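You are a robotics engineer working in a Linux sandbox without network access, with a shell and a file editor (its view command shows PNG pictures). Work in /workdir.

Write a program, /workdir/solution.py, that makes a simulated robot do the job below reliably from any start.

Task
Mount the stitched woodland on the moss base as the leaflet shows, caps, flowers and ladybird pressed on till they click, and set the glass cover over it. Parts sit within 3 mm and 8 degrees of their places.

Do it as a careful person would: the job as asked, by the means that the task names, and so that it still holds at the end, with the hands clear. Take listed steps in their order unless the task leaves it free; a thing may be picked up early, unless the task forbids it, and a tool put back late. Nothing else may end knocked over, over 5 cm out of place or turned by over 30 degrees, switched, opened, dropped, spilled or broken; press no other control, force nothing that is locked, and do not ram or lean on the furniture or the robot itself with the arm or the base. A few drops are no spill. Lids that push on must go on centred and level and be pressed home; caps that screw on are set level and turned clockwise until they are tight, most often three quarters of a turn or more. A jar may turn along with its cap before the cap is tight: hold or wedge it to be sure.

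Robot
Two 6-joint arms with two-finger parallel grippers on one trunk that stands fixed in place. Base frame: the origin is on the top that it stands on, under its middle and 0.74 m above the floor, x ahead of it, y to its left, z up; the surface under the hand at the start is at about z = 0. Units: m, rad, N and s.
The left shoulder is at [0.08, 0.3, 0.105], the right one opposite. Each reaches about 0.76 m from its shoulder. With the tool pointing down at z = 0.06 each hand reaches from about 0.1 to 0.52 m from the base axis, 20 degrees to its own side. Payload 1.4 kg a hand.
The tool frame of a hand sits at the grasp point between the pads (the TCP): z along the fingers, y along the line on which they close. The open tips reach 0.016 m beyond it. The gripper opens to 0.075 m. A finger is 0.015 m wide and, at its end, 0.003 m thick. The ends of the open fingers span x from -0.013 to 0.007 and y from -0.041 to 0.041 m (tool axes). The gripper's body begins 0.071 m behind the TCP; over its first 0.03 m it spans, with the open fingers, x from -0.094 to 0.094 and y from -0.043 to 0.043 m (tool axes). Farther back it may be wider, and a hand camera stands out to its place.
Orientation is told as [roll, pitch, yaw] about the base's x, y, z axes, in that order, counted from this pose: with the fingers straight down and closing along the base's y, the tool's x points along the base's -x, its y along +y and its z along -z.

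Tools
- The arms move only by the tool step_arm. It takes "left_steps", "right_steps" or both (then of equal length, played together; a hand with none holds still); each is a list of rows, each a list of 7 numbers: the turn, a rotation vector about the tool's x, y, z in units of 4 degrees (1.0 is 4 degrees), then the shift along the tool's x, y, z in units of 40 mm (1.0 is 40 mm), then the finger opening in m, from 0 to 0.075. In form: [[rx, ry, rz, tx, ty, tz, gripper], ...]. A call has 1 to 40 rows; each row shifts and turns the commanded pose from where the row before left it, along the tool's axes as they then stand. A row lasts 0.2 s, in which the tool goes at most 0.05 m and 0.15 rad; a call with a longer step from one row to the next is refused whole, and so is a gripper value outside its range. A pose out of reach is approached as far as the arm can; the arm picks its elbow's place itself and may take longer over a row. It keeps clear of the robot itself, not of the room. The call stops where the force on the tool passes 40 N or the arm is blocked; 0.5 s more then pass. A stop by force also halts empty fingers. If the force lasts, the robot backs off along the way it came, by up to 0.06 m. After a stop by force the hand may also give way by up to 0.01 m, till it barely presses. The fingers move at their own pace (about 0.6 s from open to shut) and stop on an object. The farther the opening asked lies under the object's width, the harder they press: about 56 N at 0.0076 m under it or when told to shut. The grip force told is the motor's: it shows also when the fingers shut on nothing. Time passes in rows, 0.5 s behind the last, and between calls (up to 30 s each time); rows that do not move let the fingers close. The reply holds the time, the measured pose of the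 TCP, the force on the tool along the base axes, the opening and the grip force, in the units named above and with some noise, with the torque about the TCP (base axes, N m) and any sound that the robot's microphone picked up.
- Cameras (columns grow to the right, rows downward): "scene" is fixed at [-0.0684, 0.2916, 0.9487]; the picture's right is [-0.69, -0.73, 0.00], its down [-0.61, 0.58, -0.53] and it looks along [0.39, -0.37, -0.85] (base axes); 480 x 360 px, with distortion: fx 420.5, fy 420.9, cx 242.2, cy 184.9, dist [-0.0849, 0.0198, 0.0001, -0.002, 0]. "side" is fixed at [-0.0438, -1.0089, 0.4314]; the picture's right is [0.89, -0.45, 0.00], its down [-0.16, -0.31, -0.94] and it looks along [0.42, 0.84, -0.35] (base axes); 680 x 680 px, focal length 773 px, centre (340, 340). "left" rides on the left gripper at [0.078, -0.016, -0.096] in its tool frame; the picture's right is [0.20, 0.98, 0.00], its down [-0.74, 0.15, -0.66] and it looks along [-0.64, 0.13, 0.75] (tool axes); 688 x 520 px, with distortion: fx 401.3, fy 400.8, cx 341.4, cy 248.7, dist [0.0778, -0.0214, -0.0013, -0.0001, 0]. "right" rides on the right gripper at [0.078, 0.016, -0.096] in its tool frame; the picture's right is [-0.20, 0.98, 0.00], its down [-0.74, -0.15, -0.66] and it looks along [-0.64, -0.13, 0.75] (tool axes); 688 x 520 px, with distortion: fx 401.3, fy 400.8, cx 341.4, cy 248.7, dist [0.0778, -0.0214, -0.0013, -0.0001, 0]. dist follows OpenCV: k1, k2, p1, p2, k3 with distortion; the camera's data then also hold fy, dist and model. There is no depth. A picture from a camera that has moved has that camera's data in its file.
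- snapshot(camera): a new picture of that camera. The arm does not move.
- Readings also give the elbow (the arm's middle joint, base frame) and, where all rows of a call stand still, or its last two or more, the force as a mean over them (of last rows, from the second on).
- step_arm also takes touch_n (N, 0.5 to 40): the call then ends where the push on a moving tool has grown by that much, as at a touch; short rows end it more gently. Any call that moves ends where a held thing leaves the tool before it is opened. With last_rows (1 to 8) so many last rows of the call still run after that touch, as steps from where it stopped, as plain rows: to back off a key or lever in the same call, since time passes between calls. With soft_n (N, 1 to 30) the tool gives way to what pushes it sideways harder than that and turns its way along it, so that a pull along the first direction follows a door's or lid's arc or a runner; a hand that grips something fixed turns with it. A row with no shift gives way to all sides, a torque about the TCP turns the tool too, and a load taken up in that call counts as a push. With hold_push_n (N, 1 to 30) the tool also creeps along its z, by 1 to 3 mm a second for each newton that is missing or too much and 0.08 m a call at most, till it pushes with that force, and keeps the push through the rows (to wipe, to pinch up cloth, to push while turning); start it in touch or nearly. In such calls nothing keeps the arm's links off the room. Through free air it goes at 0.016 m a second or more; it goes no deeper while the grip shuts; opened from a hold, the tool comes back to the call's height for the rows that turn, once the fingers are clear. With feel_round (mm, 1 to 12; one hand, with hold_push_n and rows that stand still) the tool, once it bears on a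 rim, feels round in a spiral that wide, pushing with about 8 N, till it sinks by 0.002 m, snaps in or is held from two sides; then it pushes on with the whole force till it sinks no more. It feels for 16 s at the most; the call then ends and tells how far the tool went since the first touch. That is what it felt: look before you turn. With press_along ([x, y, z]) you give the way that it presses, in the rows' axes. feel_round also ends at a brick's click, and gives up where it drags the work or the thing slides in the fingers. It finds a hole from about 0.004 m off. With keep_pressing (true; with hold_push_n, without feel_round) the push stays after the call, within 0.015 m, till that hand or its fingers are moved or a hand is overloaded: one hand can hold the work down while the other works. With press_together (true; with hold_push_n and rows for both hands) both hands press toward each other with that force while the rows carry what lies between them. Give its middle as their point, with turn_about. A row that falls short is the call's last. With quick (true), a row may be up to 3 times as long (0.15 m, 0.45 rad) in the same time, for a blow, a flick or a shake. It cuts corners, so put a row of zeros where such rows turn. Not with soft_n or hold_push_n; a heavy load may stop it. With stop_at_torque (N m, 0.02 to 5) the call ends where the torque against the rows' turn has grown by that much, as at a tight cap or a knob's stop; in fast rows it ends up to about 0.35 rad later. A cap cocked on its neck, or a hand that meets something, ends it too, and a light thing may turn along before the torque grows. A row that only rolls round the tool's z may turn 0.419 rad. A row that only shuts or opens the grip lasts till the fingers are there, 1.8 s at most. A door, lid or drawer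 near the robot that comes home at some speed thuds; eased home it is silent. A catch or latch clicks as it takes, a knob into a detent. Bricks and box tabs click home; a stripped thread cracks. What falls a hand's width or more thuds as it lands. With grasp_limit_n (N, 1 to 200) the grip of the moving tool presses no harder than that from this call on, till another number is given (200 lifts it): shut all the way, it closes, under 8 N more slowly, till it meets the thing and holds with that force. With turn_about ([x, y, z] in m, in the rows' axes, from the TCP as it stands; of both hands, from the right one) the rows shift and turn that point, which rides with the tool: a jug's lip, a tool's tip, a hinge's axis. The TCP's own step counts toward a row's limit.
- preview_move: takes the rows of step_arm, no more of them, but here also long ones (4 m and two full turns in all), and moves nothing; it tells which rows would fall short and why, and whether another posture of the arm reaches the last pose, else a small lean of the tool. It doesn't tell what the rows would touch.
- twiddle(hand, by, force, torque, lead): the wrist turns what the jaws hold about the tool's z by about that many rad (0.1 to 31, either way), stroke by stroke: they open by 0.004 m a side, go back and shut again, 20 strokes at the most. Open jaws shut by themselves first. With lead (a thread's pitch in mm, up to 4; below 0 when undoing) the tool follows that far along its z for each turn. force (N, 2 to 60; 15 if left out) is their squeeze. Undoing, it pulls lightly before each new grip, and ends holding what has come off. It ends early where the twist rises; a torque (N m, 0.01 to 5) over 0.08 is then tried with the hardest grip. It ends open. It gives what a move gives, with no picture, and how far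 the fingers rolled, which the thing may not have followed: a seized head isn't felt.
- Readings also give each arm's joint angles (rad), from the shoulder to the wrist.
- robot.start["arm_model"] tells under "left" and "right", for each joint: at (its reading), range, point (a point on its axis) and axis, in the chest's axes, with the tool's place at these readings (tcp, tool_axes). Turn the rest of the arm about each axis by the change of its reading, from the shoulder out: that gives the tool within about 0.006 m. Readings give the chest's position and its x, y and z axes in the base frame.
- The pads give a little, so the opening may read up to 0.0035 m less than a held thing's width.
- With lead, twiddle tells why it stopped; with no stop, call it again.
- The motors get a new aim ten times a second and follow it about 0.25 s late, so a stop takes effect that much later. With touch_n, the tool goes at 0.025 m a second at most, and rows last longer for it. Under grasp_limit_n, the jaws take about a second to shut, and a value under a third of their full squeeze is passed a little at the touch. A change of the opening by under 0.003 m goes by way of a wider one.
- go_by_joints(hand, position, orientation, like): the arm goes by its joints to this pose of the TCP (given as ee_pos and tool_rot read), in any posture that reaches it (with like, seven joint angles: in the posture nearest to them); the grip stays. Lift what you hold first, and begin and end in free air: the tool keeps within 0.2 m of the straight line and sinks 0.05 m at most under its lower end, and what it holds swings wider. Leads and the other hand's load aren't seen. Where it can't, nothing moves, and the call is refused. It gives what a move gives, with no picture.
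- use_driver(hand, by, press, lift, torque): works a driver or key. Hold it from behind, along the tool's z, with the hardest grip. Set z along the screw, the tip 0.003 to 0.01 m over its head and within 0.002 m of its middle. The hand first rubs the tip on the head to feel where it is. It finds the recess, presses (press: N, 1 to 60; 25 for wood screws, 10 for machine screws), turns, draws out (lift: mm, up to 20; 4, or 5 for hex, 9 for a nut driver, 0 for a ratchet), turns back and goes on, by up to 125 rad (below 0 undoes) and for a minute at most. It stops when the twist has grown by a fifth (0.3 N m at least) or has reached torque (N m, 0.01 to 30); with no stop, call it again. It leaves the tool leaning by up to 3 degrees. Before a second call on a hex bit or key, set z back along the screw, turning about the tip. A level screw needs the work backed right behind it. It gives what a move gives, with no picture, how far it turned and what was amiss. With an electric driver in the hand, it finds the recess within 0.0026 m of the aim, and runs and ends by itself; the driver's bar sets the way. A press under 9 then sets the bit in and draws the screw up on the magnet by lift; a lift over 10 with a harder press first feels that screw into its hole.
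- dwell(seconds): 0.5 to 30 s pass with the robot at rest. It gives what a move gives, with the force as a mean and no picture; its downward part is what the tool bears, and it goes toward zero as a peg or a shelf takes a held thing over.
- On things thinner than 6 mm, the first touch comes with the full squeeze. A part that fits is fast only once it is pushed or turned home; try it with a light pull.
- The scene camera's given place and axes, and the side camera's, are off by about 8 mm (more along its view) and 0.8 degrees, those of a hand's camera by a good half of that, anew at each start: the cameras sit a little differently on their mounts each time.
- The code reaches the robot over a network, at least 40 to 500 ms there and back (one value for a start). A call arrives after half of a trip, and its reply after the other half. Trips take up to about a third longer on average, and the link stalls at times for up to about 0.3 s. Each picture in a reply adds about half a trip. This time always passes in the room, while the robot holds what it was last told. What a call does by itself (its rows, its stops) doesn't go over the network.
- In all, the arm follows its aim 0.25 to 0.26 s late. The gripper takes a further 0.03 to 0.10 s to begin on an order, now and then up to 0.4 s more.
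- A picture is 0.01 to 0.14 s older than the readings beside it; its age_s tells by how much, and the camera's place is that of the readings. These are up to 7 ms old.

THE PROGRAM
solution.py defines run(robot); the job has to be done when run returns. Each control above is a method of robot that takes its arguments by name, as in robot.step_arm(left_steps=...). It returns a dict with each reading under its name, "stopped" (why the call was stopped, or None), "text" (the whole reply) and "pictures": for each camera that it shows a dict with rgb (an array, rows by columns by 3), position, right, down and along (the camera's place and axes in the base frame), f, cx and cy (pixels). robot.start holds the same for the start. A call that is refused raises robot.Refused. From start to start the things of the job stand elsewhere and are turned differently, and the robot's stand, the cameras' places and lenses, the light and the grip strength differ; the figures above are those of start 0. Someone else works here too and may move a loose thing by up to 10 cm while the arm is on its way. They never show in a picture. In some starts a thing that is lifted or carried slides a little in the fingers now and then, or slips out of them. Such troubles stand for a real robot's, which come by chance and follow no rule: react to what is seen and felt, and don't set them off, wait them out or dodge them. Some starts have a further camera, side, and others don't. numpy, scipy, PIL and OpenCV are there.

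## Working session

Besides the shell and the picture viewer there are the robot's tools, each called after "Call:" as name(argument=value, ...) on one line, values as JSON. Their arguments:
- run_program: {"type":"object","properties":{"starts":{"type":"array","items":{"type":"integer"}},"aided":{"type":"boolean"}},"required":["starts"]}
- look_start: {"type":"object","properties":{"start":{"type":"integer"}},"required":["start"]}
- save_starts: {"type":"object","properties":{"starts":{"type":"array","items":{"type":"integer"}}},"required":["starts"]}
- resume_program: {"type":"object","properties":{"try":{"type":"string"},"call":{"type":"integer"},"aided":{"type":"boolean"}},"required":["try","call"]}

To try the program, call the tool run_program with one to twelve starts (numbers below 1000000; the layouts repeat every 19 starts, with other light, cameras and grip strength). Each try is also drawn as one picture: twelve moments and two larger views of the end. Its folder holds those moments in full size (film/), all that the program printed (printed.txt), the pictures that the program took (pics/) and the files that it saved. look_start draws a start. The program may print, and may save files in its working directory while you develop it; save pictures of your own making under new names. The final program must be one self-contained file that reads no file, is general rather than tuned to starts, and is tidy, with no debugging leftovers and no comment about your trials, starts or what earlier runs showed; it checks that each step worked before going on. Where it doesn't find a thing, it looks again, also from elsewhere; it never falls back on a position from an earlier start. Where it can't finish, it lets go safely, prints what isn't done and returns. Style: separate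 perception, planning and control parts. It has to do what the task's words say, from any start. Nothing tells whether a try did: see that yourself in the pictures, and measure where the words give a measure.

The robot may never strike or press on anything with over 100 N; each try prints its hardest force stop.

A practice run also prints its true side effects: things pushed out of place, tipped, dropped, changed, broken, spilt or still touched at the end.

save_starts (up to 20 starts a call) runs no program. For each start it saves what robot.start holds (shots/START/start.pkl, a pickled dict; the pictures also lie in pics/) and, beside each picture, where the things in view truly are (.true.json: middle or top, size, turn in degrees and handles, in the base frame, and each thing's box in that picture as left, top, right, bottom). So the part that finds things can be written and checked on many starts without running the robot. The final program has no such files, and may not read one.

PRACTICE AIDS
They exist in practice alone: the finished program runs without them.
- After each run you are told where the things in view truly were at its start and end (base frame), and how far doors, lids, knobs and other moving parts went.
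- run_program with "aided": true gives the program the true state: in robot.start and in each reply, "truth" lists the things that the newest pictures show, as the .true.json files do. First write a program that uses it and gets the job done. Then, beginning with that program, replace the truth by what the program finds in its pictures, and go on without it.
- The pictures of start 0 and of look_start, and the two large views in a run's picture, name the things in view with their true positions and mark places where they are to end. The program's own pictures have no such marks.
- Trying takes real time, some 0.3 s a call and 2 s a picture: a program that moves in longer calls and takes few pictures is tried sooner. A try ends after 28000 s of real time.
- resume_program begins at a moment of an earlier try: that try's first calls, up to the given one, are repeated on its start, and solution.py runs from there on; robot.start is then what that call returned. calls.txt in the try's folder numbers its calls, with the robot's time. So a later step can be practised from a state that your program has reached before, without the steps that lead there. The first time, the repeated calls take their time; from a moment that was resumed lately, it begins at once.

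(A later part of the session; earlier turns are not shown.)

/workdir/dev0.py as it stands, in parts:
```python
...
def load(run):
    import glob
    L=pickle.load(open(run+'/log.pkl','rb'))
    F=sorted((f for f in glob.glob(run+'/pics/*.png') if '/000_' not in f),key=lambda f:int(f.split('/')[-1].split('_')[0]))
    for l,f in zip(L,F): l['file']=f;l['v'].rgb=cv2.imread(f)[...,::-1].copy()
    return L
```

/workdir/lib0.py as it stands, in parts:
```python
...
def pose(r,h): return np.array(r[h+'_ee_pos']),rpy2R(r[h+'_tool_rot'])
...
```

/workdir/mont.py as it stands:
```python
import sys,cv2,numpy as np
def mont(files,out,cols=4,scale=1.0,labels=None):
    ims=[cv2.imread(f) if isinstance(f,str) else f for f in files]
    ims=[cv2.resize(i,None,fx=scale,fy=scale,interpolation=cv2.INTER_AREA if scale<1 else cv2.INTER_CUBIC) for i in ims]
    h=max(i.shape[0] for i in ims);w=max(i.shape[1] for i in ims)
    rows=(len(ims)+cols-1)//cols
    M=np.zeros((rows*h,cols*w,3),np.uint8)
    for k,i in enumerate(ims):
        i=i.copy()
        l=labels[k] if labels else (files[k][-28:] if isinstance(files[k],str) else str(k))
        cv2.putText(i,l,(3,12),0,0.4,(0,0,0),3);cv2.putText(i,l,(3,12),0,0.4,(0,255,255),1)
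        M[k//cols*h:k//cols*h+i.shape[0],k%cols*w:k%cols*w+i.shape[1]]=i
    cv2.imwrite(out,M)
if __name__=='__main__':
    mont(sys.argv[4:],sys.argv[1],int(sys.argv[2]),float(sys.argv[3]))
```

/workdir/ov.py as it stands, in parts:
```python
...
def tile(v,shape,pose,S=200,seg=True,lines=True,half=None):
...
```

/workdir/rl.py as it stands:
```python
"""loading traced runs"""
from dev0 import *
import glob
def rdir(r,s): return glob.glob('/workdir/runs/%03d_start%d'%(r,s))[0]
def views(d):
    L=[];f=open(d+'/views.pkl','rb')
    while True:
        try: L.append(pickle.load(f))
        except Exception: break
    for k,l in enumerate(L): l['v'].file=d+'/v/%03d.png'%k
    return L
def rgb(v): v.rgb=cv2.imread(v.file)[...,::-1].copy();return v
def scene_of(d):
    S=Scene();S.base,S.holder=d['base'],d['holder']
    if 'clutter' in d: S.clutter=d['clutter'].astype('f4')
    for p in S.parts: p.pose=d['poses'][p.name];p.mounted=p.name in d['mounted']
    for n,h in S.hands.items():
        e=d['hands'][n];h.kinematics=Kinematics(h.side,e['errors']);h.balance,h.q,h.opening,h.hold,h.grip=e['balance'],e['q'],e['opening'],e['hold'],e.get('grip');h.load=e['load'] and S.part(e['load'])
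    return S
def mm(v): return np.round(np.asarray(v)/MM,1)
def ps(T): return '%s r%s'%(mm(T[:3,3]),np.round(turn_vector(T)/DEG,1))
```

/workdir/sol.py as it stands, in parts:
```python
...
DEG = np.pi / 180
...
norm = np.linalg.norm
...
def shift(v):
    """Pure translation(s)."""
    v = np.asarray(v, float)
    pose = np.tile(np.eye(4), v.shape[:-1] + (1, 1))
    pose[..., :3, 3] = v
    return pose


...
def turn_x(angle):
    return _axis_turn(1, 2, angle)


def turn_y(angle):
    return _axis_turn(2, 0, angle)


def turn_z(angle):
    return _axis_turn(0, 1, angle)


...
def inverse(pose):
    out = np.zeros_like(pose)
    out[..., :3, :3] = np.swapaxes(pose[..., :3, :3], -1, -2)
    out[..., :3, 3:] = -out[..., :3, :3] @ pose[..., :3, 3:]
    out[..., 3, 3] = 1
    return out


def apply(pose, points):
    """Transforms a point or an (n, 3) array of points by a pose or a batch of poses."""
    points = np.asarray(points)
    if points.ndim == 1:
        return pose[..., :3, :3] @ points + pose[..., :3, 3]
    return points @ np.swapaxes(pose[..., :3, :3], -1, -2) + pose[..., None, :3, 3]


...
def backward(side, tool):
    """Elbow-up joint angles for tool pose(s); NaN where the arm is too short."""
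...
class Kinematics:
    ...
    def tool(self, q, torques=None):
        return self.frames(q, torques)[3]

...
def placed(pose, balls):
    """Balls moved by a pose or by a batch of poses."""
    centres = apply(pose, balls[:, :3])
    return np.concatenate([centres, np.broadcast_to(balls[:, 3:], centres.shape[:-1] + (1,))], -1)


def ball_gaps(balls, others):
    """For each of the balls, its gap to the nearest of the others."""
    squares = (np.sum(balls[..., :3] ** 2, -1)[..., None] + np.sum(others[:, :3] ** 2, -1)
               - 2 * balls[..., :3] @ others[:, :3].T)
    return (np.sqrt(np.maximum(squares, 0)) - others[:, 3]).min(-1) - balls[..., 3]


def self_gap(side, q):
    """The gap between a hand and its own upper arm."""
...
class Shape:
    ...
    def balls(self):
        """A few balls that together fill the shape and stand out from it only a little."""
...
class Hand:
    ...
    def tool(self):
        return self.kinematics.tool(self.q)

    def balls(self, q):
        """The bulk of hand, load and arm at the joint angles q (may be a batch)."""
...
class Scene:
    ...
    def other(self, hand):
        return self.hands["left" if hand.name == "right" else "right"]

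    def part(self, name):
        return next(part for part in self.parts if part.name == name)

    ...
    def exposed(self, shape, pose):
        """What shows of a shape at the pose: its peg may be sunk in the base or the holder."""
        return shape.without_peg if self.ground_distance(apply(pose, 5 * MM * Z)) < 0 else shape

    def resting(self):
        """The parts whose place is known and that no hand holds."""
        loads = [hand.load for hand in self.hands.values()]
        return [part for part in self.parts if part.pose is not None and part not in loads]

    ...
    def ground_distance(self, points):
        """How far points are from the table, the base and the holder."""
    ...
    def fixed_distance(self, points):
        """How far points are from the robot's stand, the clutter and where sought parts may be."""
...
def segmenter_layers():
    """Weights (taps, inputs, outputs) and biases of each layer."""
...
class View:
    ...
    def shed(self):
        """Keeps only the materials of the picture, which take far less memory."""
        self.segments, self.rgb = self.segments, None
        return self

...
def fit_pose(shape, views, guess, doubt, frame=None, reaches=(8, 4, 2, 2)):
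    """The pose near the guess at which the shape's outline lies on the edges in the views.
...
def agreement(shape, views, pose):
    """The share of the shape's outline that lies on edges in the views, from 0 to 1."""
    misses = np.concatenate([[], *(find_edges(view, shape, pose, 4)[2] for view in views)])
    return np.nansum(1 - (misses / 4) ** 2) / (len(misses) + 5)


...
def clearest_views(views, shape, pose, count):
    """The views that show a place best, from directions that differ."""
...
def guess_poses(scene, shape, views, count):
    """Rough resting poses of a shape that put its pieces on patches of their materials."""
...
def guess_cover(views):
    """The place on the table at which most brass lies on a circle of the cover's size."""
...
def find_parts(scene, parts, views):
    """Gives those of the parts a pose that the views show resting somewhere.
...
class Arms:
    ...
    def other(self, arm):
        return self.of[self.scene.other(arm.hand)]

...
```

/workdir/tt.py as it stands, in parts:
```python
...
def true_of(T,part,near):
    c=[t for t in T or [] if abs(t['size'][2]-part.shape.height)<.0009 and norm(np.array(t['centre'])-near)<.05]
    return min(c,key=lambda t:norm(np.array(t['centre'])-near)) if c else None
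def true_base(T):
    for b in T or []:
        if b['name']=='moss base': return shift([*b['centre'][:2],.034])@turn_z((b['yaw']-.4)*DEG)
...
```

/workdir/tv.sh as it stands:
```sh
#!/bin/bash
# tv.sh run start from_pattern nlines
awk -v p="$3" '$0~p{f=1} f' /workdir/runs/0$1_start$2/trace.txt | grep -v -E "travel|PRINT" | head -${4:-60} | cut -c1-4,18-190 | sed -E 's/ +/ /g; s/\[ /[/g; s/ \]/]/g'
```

View /workdir/v/a.png

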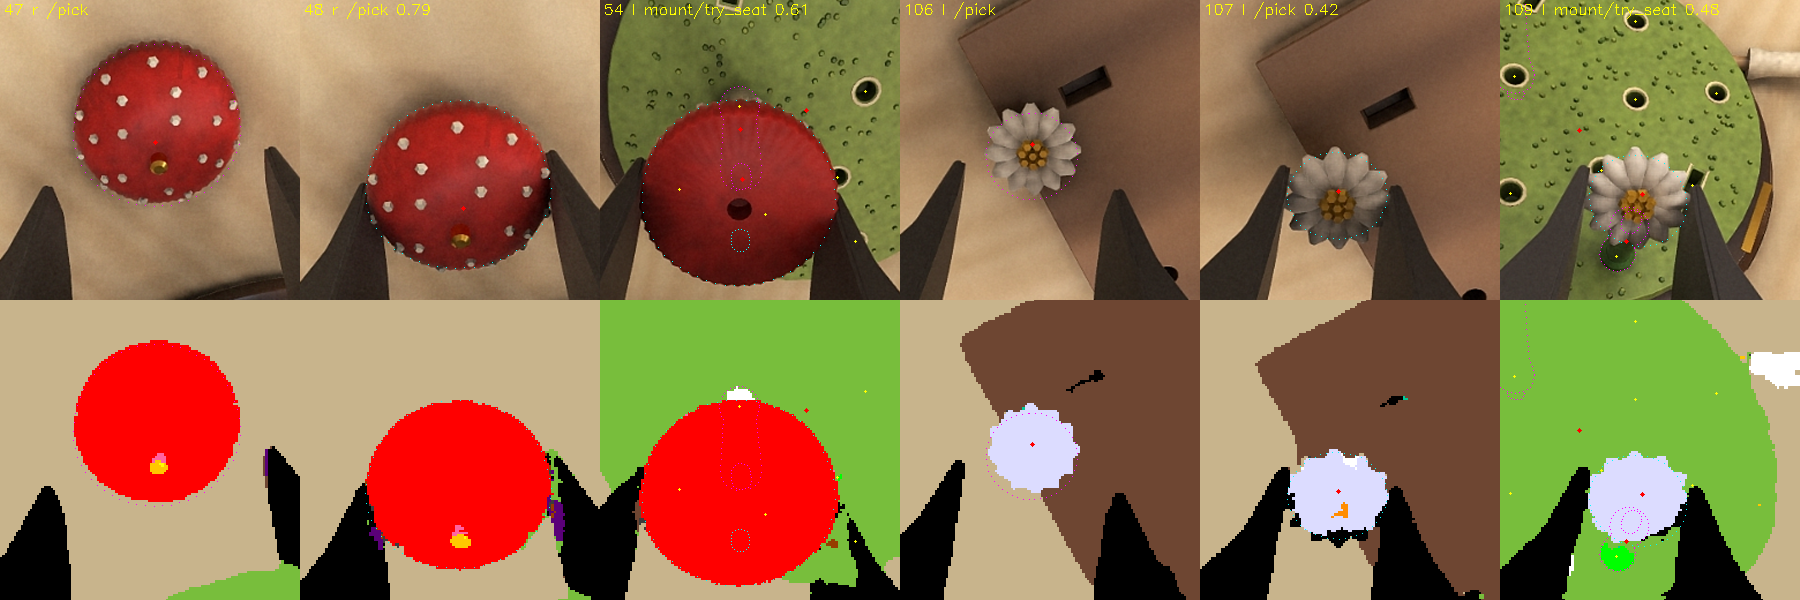

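```bash
cd /workdir && ./tv.sh 14 9 "plan tall fern" 75 | grep -v -E "glide|settle|relax"; SEG=1 N=300 C=6 H=130 python3 vw.py 14 9 56 57 58 60 62 64
```

```text
 229 plan tall fern cost 7.4 left 20/20/110 pick takers
 229 > pick ('left', 'tall fern', '[200.1 250.8 8.4] r[71.9 -66.8 -59.6]')
 232 look left #71
 232 confirm [1.2 0.1 -0.4] r[-0. 0.1 -0.3]
 232 > close_on ('left', 'tall fern', '20/20/110')
 234 = F[1.3 0.2 3.6] w19.4
 236 look left #72
 236 measure_load 0.25 hold [-1.1 -0.4 1.5] r[0.6 1. -1.5] T tilt 93
 236 plan tall fern cost 6.0 left 20/20/109 takers
 236 > hand_over left
 237 !! step_arm stopped in row 8 (left hand): the held thing left the tool; the commanded pose is now the measured one left joints allow a turn about the tool's z of: [2.443,
 237 X hand_over Trouble stopped in row 8 (left hand): the held thing left the tool; the commanded pose is now the measured one
 237 > recover stopped in row 8 (left hand): the held thing left the tool; the commanded pose is now the measured one
 238 > seek ['tall fern']
 240 look left #73
 243 look left #74
 245 look right #75
 247 look right #76
 247 = [('tall fern', '[224.7 249.2 18.8] r[85.1 -69.1 -54.3]')]
 247 seated False tall fern [-327.8 -218.6 -64.3] r[102.1 17.6 13.8] T tilt 104
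 247 plan tall fern cost 6.8 left 20/20/90 pick takers
 247 > pick ('left', 'tall fern', '[224.7 249.2 18.8] r[85.1 -69.1 -54.3]')
 251 look left #77
 251 X pick Lost the tall fern is not where it was
 251 > recover the tall fern is not where it was
 251 > seek ['tall fern']
 253 look right #78
 255 look right #79
 257 look right #80
 257 = [('tall fern', '[224.6 245.8 24.1] r[76. -67.1 -51.3]')]
 257 seated False tall fern [-322.5 -218.7 -53.2] r[96.4 12.6 20.9] T tilt 104
 257 plan tall fern cost 7.0 left 20/20/100 pick takers
 257 > pick ('left', 'tall fern', '[224.6 245.8 24.1] r[76. -67.1 -51.3]')
 261 look left #81
 261 confirm [2.1 1. 0.3] r[0.1 -0. -3.6]
 261 > close_on ('left', 'tall fern', '20/20/100')
 263 = F[-0.6 -0.2 1.2] w19.2
 265 look left #82
 265 X pick Slipped the tall fern has slipped in the left hand
 265 > recover the tall fern has slipped in the left hand
 266 > put_away left
 266 > set_down left
 269 dip 12.3 F[0.8 0. 6.2] w19.0 off [-129.4 -183.1 -15.7]
 269 > let_go left
 273 look left #83
 273 confirm [-1.3 2.4 -0.8] r[0.2 0.1 0.4]
 273 plan cover cost 2.0 right 27/164/-50 pick 
 273 > pick ('right', 'cover', '[224.3 -483.7 -1.3] r[0.1 -0.3 11.5]')
 276 look right #84
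 276 X pick Lost the cover is not where it was
 276 > recover the cover is not where it was
 276 > seek ['cover']
 278 look left #85
 280 look left #86
 282 look right #87
 282 = [('cover', '[225.1 -484.7 -4.2] r[-0.4 0.4 -17.4]')]
 282 seated False cover [338.3 -24.2 -26.] r[-0.6 -0.2 0.] T tilt 0
 282 plan cover cost 2.2 right 27/164/-50 pick 
 282 > pick ('right', 'cover', '[225.1 -484.7 -4.2] r[-0.4 0.4 -17.4]')
 285 look right #88
 285 confirm [0.1 -3.9 0.8] r[0.2 -0. -0.2]
 285 > close_on ('right', 'cover', '27/164/-50')
 289 = F[-0.9 1.4 0.5] w27.2
```

View /workdir/v/a.png

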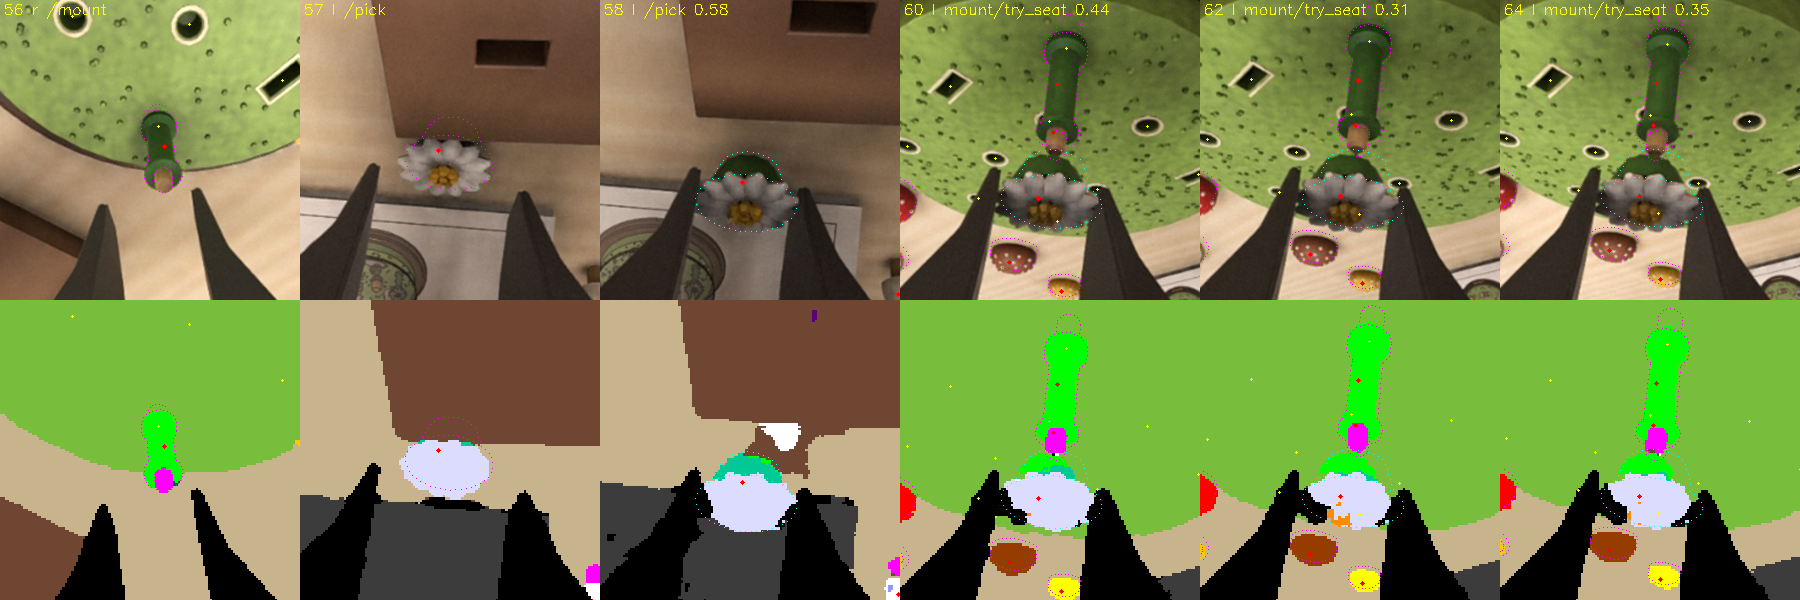

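```bash
cd /workdir && ./tv.sh 14 9 "look right #88" 14; FULL=1 SEG=1 N=400 C=5 python3 vw.py 14 9 72 77 82 84 89
```

```text
 285 look right #88
 285 confirm [0.1 -3.9 0.8] r[0.2 -0. -0.2]
 285 > close_on ('right', 'cover', '27/164/-50')
 286 glide miss [-1.5 -3.3 0.2] F[-2.7 -1. 2.] w40.4 
 288 settle miss [0.3 -0.6 -0.5]
 289 = F[-0.9 1.4 0.5] w27.2
 290 glide miss [-2.8 -0.1 -7.6] F[-0.7 1.2 -10.5] w27.2 
 291 look right #89
 291 X pick Slipped the cover has slipped in the right hand
 291 > recover the cover has slipped in the right hand
 292 > put_away right
 292 > set_down right
 294 glide miss [-4.4 0.8 -6.9] F[1.8 -1.9 -1.3] w27.2 off [338.5 30. -22.6]
 295 dip 3.4 F[-1.9 2.1 -1.7] w27.2 off [340.4 31.9 -23.5]
```

View /workdir/v/a.png

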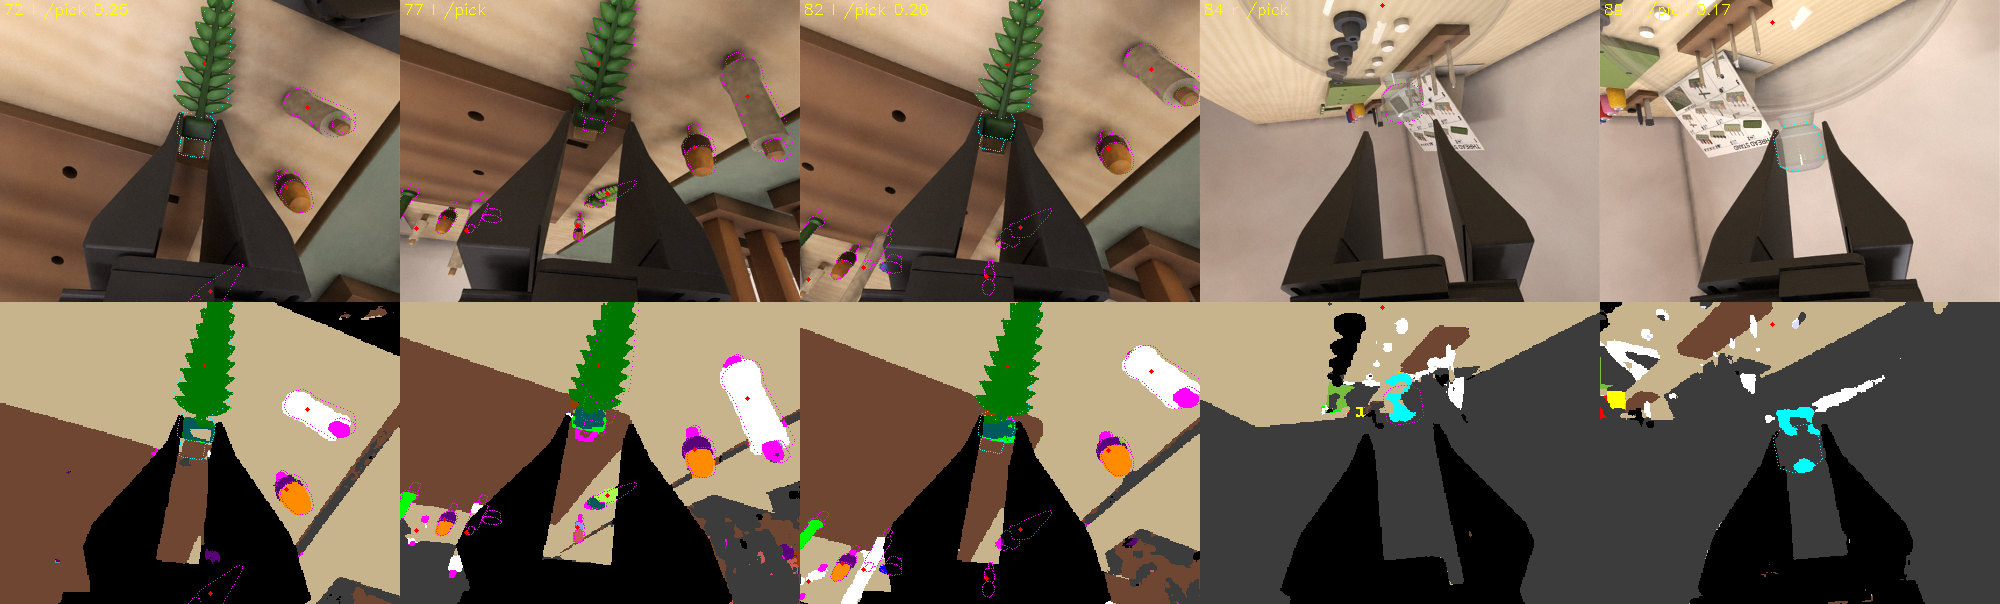

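```bash
cd /workdir && grep -n -E "^ *(2[0-9][0-9]) " runs/014_start0/trace.txt | grep -v -E "glide|settle|relax|dip|base|travel|try_seat|= False|PRINT" | head -42 | cut -d: -f2 | cut -c1-4,18-150| sed -E 's/ +/ /g'; echo; awk '$1>=360' runs/014_start0/trace.txt | grep -v -E "settle|relax|PRINT|recover" | cut -c1-4,18-140| sed -E 's/ +/ /g' | head -64
```

```text
 201 look left #68
 201 confirm [ 0. 0.3 -0.6] r[-0.1 0.1 -0.1]
 201 > close_on ('left', 'tall stalk', '13/57/-30')
 203 = F[-0.1 -0.7 5.1] w11.6
 205 look left #69
 205 measure_load 0.42 hold [-0.5 0.2 7.9] r[-0.9 -4.9 0.5] T tilt 0
 205 plan tall stalk cost 1.3 left 13/64/-25 
 205 > mount ('left', 'tall stalk')
 207 look left #70
 207 measure_load 0.70 hold [-1.7 0.8 5.7] r[-0.4 -0.1 0.1] off [-5.5 2. 29.7] T [-4.4 -0.7 35.5] tilt 4
 209 look left #71
 209 measure_load 0.65 hold [-1.2 0.6 5.5] r[-0.6 -0.6 0.2] off [-1.4 0.3 14.6] T [-2.4 -4.7 20.5] tilt 0
 217 = True
 217 > let_go left
 221 look left #72
 221 X mount Lost the tall stalk does not sit in its place
 221 > recover the tall stalk does not sit in its place
 221 > seek ['tall stalk']
 223 look right #73
 225 look right #74
 227 look right #75
 227 = [('tall stalk', '[ 349.6 -128. 41.6] r[83.2 54.8 52.4]')]
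 227 seated False tall stalk [ 12.3 41.7 -28.1] r[-88.6 34.4 -0. ] T [ 16.3 42.4 -24.5] tilt 93
 227 plan tall stalk cost 6.5 left 8/4/-125 pick takers
 227 > pick ('left', 'tall stalk', '[ 349.6 -128. 41.6] r[83.2 54.8 52.4]')
 231 look left #76
 231 confirm [ 2.5 -2.7 0.7] r[ 0. 0.1 -0.7]
 231 > close_on ('left', 'tall stalk', '8/4/-125')
 238 X close_on Lost the left hand did not get hold of the tall stalk
 238 X pick Lost the left hand did not get hold of the tall stalk
 238 > recover the left hand did not get hold of the tall stalk
 238 > seek ['tall stalk']
 240 look right #77
 243 look right #78
 246 look right #79
 246 = [('tall stalk', '[ 351.4 -127.7 44.5] r[82.2 50.6 50.3]')]
 246 seated False tall stalk [ 14.6 42.5 -23.2] r[-83.7 39.1 0. ] T [ 15.3 43.4 -24.5] tilt 93
 246 plan short stem cost 1.8 right 13/39/0 pick 
 246 > pick ('right', 'short stem', '[86.6 64.5 -0.1] r[-0.4 -0.1 17.4]')
 250 look right #80
 250 confirm [-1.4 -2.1 -1. ] r[ 0.1 -0.2 0.7]
 250 > close_on ('right', 'short stem', '13/39/0')

 361 travel right [-0.18 0.24 1.86 1.05 0.08 -0.91] miss [1.8 0.2 1.3]
 362 glide miss [-0.2 0.4 4.1] F[1.4 0.8 4. ] w28.2 off [291.9 -68.6 -54.4]
 363 dip 14.1 F[0. 3.6 7.4] w28.2 off [293.4 -75.5 -62.5]
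 363 > let_go right
 366 glide miss [ 0.1 0.3 -0. ] F[-1. 0.8 -2.2] w42.2 
 367 look right #105
 367 confirm [-1.5 1.4 1.2] r[-0.2 0.2 -0.8]
 367 plan white flower cost 2.4 right 28/11/20 pick 
 367 > pick ('right', 'white flower', '[ 349.5 -368.7 9.1] r[ 61.6 -27.6 -42.7]')
 368 !! step_arm stopped in row 14 (right hand): the force on the tool passed its limit at 44 N (the readings are from after 
 368 X pick Trouble stopped in row 14 (right hand): the force on the tool passed its limit at 44 N (the readings are from aft
 368 plan white flower cost 2.5 right 28/11/20 pick 
 368 > pick ('right', 'white flower', '[ 349.5 -368.7 9.1] r[ 61.6 -27.6 -42.7]')
 370 !! step_arm stopped in row 5 (right hand): the force on the tool passed its limit at 56 N (the readings are from after t
 370 X pick Trouble stopped in row 5 (right hand): the force on the tool passed its limit at 56 N (the readings are from afte
 370 plan tall fern cost 15.5 left 20/20/60 pick takers
 370 > pick ('left', 'tall fern', '[581.7 123.8 6.3] r[ 4.5 -125.1 -121.2]')
 372 travel left [-0.16 0.93 0.82 1.13 -0.54 1.27] miss [4.8 7.6 0.8]
 373 look left #106
 373 confirm [ 1.3 0.2 -0.1] r[ 0.2 0. -2.2]
 373 > close_on ('left', 'tall fern', '20/20/60')
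 374 glide miss [2.2 9.4 6.9] F[2. 1.7 6.9] w30.3 
 383 glide miss [3.1 5. 0.3] F[ 8. -0.8 1.2] w32.0 
 383 X close_on Lost the left hand did not get hold of the tall fern
 383 X pick Lost the left hand did not get hold of the tall fern
 383 > seek ['tall fern']
 384 travel left [ 0.12 0.62 1.06 1.22 -0.7 -0.87] miss [ 1.7 1.6 -1.8]
 385 look left #107
 386 travel left [-0.42 0.64 0.87 1.48 -0.03 1.22] miss [ 1.1 6.2 -4. ]
 387 look left #108
 388 travel left [-0.44 0.7 0.86 1.39 0.31 -1.34] miss [ 2.5 6.4 -0.3]
 389 look left #109
 389 = [('tall fern', '[522.3 117.1 2.3] r[ 15.7 114. 121.5]')]
 389 seated False tall fern [-259.9 155.2 -68. ] r[-72.1 -56.6 59.5] T tilt 93
 389 plan tall fern cost inf None None 
 389 > clear_way 
 389 plan tall fern cost 8.4 left 20/20/-90 pick takers
 389 plan_aside snail cost 1.9 left 13/27/20 pick spot 
 389 > pick ('left', 'snail', '[511.2 139.4 1.2] r[ 0.2 0.1 -115.6]')
 391 travel left [-0.56 0.82 1.02 1.29 0.32 1.59] miss [ 2.9 6.2 -2. ]
 392 look left #110
 392 X pick Lost the snail is not where it was
 392 X clear_way Lost the snail is not where it was
 392 > seek ['snail']
 393 travel left [-0.32 0.73 0.81 1.4 -0.11 0.75] miss [ 3.7 4.5 -0.5]
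 394 look left #111
 395 travel left [-0.53 0.43 1.33 1.32 0.12 0.35] miss [ 3.9 4.3 -1. ]
 396 look left #112
 396 = [('snail', '[505.6 140.8 5.7] r[ 67.8 -81.2 -95.1]')]
 396 seated False snail [-276.3 219.5 -35.9] r[ 90.1 -6.5 -26.4] T tilt 90
 396 plan tall fern cost 9.6 left 20/16/-80 pick takers
 396 > pick ('left', 'tall fern', '[522.3 117.1 2.3] r[ 15.7 114. 121.5]')
 398 travel left [-0.2 1. 0.71 1.41 -0.14 -1.47] miss [4.1 5.1 0.9]
 399 look left #113
 399 confirm [ 2.7 4.8 -0.3] r[ 0. 0. -3.8]
 399 > close_on ('left', 'tall fern', '20/16/-80')
 400 glide miss [ 1.2 1.8 11.4] F[ 7.4 -0.4 2.6] w28.2 
 407 = F[-5.1 0.8 7. ] w18.7
 407 X pick Trouble out of the left hand's reach
 408 > put_away left
 408 > set_down left
 409 travel left [0.12 0.47 1.6 1.28 0.07 0.42] miss [ 2.2 1.2 -1.1]
 410 glide miss [1.3 1.2 0.2] F[1.2 0.5 1.5] w18.7 
 411 dip 10.2 F[-4. -0.4 4.1] w18.7 
```

```bash
cd /workdir && cat > t_hit.py <<'E'
"""t_hit.py run start call... : nearest things at those calls"""
from rl import *
r,s=map(int,sys.argv[1:3]);d=rdir(r,s);C={c[0]:c for c in pickle.load(open(d+'/end.pkl','rb'))['calls']};L=views(d);cache=pickle.load(open(d+'/cache.pkl','rb'))
def motors(rep,h):
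    a,b,c=rep[h+'_tool_rot'];return backward(SIDES[h],shift(rep[h+'_ee_pos'])@turn_z(c)@turn_y(b)@turn_x(a)@TOOL_DOWN)
for n in map(int,sys.argv[3:]):
    c=C[n];S=scene_of(dict([l for l in L if l['n']<=n][-1]['state'],clutter=cache['clutter']));S.sought=[]
    for h in S.hands.values(): h.q=motors(c[3],h.name);h.opening=c[3][h.name+'_width']
    h=S.hands['left' if 'left_steps' in c[2] else 'right'];B=h.balls(h.q);o=S.other(h)
    print(n,h.name,h.q,ps(h.tool),'F',c[3][h.name+'_contact_force'],c[3][h.name+'_moment'],[x for x in c[3]['text'].splitlines() if 'leant' in x or 'heard' in x])
    G={'ground':S.ground_distance(B[:,:3])-B[:,3],'fixed':S.fixed_distance(B[:,:3])-B[:,3],'other':ball_gaps(B,o.balls(o.q))}
    for p in S.resting(): G[p.name]=ball_gaps(B,placed(p.pose,p.shape.balls))
    print('   self %.0f'%(self_gap(h.side,h.q)/MM),[(k,round(g.min()/MM),mm(apply(inverse(h.tool),B[g.argmin(),:3])).round().tolist()) for k,g in sorted(G.items(),key=lambda x:x[1].min())[:4]])
E
python3 t_hit.py 14 0 368 370 374 379 400
```

```text
368 right [-0.579 -0.217  1.984  0.841  0.521 -1.308] [ 356.7 -438.4  159.5] r[-62.4 124.7 -11.4] F [-1.9, 1.4, 2.6] [-0.31, 0.43, -0.19] []
   self 179 [('fixed', 71, [-15.0, 265.0, -217.0]), ('white flower', 119, [5.0, 23.0, 14.0]), ('ground', 135, [5.0, 23.0, 14.0]), ('ladybird', 138, [5.0, 23.0, 14.0])]
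370 right [-0.599 -0.241  2.007  0.774  0.534 -1.257] [ 360.  -445.2  165.9] r[-58.1 123.5 -13.9] F [-0.9, 3.2, 4.7] [-0.42, 0.72, -0.37] []
   self 180 [('fixed', 70, [-11.0, 262.0, -231.0]), ('white flower', 128, [5.0, 23.0, 14.0]), ('ladybird', 140, [5.0, 23.0, 14.0]), ('ground', 141, [5.0, 23.0, 14.0])]
374 left [-0.174  0.989  0.777  1.125 -0.537  1.278] [579.9 159.   23.9] r[103.7 111.1 -24.1] F [2.0, 1.7, 6.9] [0.0, 0.16, -0.1] []
   self 182 [('tall fern', 0, [5.0, -17.0, 14.0]), ('ground', 6, [5.0, -17.0, 14.0]), ('medium stalk', 15, [86.0, -16.0, -107.0]), ('fixed', 20, [-76.0, 95.0, -170.0])]
379 left [-0.137  1.056  0.68   1.191 -0.669  1.279] [580.5 157.4  21.6] r[ 99.1 109.7 -33.1] F [-5.4, 2.1, 5.7] [0.11, 0.07, 0.01] []
   self 180 [('tall fern', 3, [5.0, -17.0, 14.0]), ('ground', 5, [5.0, -17.0, 14.0]), ('fixed', 10, [-76.0, 95.0, -170.0]), ('medium stalk', 12, [86.0, -16.0, -107.0])]
400 left [-0.196  1.019  0.724  1.389 -0.139 -1.407] [528.2 139.7  24.9] r[ 100.8 -143.7    6.5] F [7.4, -0.4, 2.6] [0.09, 0.04, -0.02] []
   self 169 [('snail', 4, [-2.0, 16.0, 14.0]), ('tall fern', 4, [-2.0, -16.0, 14.0]), ('ground', 8, [-2.0, 16.0, 14.0]), ('short stalk', 22, [-86.0, -29.0, -60.0])]
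```

View /workdir/runs/014_start0/film.png

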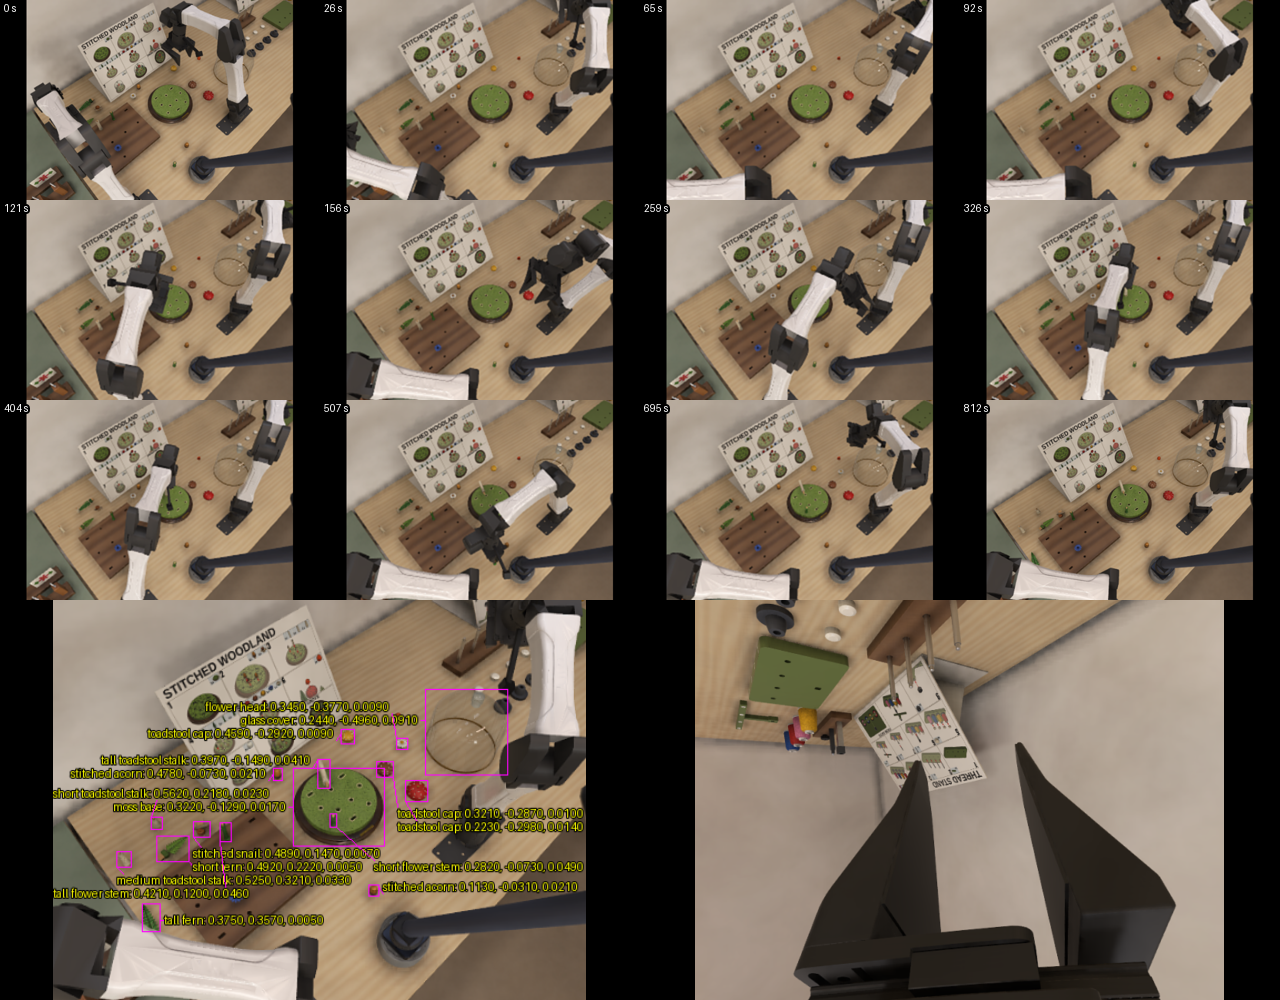

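```bash
cd /workdir && grep -h missing runs/014_start*/trace.txt; cat > sv.py <<'E'
"""sv.py run starts : redo the survey's part search on saved views and compare with the truth"""
from rl import *
from tt import *
import sol,hashlib
def survey_views(r,s):
    d=rdir(r,s);C=pickle.load(open(d+'/cache.pkl','rb'));S=scene_of(C);L=[l for l in views(d) if 'survey' in l['tag']]
    f='/workdir/tmp/seg_%d_%d_%s.pkl'%(r,s,hashlib.md5(sol.segmenter_layers()[0][0].tobytes()).hexdigest()[:6]);old=pickle.loads(zlib.decompress(open(f,'rb').read())) if os.path.exists(f) else None
    for k,l in enumerate(L):
        v=l['v'];h=S.hands[v.hand];v.balance=h.balance;v.pose=h.kinematics.tool(v.q)@h.kinematics.mount;v.k=k
        if old: v.segments=old[k]
        else: v.__dict__.pop('segments',0);rgb(v).shed()
    if not old: open(f,'wb').write(zlib.compress(pickle.dumps([l['v'].segments for l in L]),1))
    return S,[l['v'] for l in L],L
def truths(L):
    T={}
    for l in L[-6:]:
        for t in l['truth'] or []: T[t['name'],tuple(np.round(t['centre'],2))]=t
    return list(T.values())
if __name__=='__main__':
  r=int(sys.argv[1])
  for s in map(int,sys.argv[2:]):
    S,V,L=survey_views(r,s);T=truths(L);W=true_base(T)@inverse(S.base);t0=time.process_time()
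    for p in S.parts: p.pose=None
    find_parts(S,S.parts,V);print(s,len(V),'cpu %.0f'%(time.process_time()-t0),end=': ')
    for p in S.parts:
        if p.pose is None: print(p.name,'MISSING',end='; ');continue
        t=true_of(T,p,apply(W,p.middle));a=agreement(S.exposed(p.shape,p.pose),clearest_views(V,p.shape,p.pose,6),p.pose);tilt=np.arccos(p.pose[2,2].clip(-1,1))/DEG
        e=mm(apply(W,p.middle)-t['centre']) if t else np.zeros(3)
        if a<.62 or norm(e)>4.5 or abs(tilt-(t['tilt'] if t else 0))>7: print(p.name,'%.2f'%a,e.round(),'tilt %d/%s'%(tilt,t and t['tilt']),end='; ')
    print(flush=True)
E
(timeout 550 python3 sv.py 14 0 2 8 > tmp/a.txt & timeout 550 python3 sv.py 14 9 10 15; wait; cat tmp/a.txt); ls runs | grep 013
```

```text
 117  256.2    40  missing ['cover']
  84  192.1    31  missing []
  90  244.2    35  missing []
 104  253.9    38  missing []
 109  272.8    34  missing []
 112  270.7    39  missing ['tall stalk']
9 50 cpu 5: snail 0.61 [2. 3. 2.] tilt 0/0; short stalk MISSING; white flower 0.68 [ 2.  3. -1.] tilt 43/0; cover MISSING; 
10 37 cpu 4: tall stalk MISSING; white flower 0.74 [ 1.  1. -1.] tilt 17/0; ladybird 0.94 [0. 0. 0.] tilt 179/None; cover 0.61 [ 8. -1. -6.] tilt 1/0; 
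15 40 cpu 6: snail 0.58 [ 0. -2. -2.] tilt 0/0; tall stalk MISSING; red cap 0.93 [  3.   2. -18.] tilt 179/0; ladybird 0.79 [0. 0. 0.] tilt 74/None; cover 0.53 [ 5.  2. -6.] tilt 0/0; 
0 53 cpu 6: snail 0.61 [-2.  2.  2.] tilt 0/0; tall stalk 0.66 [-2.  2.  4.] tilt 0/0; cover MISSING; 
2 46 cpu 5: snail MISSING; medium stalk 0.56 [0. 0. 0.] tilt 0/None; tall stalk MISSING; white flower 0.56 [-1.  4.  5.] tilt 0/0; ladybird 0.92 [0. 0. 0.] tilt 81/None; cover MISSING; 
8 48 cpu 5: inner acorn 0.84 [-4.  2. -1.] tilt 0/0; outer acorn 0.74 [-2.  7.  1.] tilt 0/0; snail 0.65 [-5.  5.  1.] tilt 0/0; short stalk 0.73 [-2.  6. -0.] tilt 0/0; medium stalk 0.67 [-5.  6.  0.] tilt 0/0; tall stalk 0.82 [-2.  5. -1.] tilt 0/0; short fern 0.75 [-0.  5. -0.] tilt 90/93; tall stem 0.90 [-1.  5. -1.] tilt 0/0; yellow cap 0.91 [5. 3. 0.] tilt 0/0; white flower 0.86 [-1.  6. -1.] tilt 0/0; brown cap 0.90 [4. 3. 0.] tilt 0/0; blue flower 0.81 [0. 0. 0.] tilt 26/None; cover 0.54 [ 7. -1. -4.] tilt 0/0; 
013_start0
013_start2
013_start3
```

```bash
cd /workdir && cat > sv2.py <<'E'
"""sv2.py run start part : candidates, and tiles at the true place"""
from sv import *
from ov import tile
r,s=map(int,sys.argv[1:3]);S,V,L=survey_views(r,s);T=truths(L);W=true_base(T)@inverse(S.base);rows=[]
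for name in sys.argv[3:]:
    p=S.part(name);sh=p.shape;print(name,[t['centre'] for t in T if abs(t['size'][2]-sh.height)<.0009])
    for g in [guess_cover(V)] if name=='cover' else guess_poses(S,sh,V,6):
        some=clearest_views(V,sh,g,6);e=S.exposed(sh,g);f=fit_pose(e,some,g,STANDING if g[2,2]>.9 else LYING)
        print('  ',mm(apply(W@g,sh.middle)),'%.1f'%g[2,2],'->',mm(apply(W@f,sh.middle)),'%.2f'%f[2,2],'%.2f'%agreement(e,some,f),[(v.k,int(100*agreement(e,[v],f))) for v in some])
    t=[t for t in T if abs(t['size'][2]-sh.height)<.0009]
    g=shift(apply(inverse(W),np.array(t[0]['centre']))-sh.middle) if t else p.pose;some=clearest_views(V,sh,g,7);f=fit_pose(S.exposed(sh,g),some,g,STANDING);print('  true',mm(f[:3,3]-g[:3,3]),agreement(S.exposed(sh,g),some,f))
    rows.append(np.hstack([tile(v,sh,f,260) for v in (some*7)[:7]]))
cv2.imwrite('v/a.png',np.vstack(rows))
E
python3 sv2.py 14 2 "tall stalk" cover
```

```text
tall stalk [[0.421, 0.29, 0.05]]
   [-193.1 -372.7    8.4] -0.1 -> [-192.1 -373.6    8.6] -0.02 0.09 [(31, 7), (44, 1), (33, 13), (32, 0), (29, 26)]
   [-174.  -379.2   26.4] -0.1 -> [-173.8 -358.8   26.4] -0.02 0.10 [(44, 0), (31, 0), (32, 1), (33, 31)]
   [-179.7 -354.5   26.4] -0.1 -> [-159.4 -349.6   25.9] -0.03 0.10 [(44, 0), (31, 0), (33, 26), (32, 0)]
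   [-191.4 -380.     8.4] -0.1 -> [-203.6 -385.6    9.4] -0.04 0.04 [(44, 2), (31, 0), (33, 7), (32, 0), (29, 9)]
   [-175.2 -387.4    8.4] -0.1 -> [-175.9 -393.3    8.5] -0.05 0.06 [(44, 0), (31, 0), (33, 5), (32, 0), (29, 22)]
   [-182.8 -387.2    8.4] -0.1 -> [-191.4 -386.8    7.1] -0.07 0.10 [(44, 2), (31, 0), (33, 24), (32, 0), (29, 16)]
  true [0.  3.5 0.7] 0.8158539673896628
cover [[0.248, -0.399, 0.091]]
   [ 252.6 -395.    90.5] 1.0 -> [ 251.  -399.2   84.5] 1.00 0.42 [(9, 60), (19, 35), (12, 50), (43, 18), (18, 25), (26, 35)]
  true [ 2.8  1.2 -3.3] 0.5227071464607377
```

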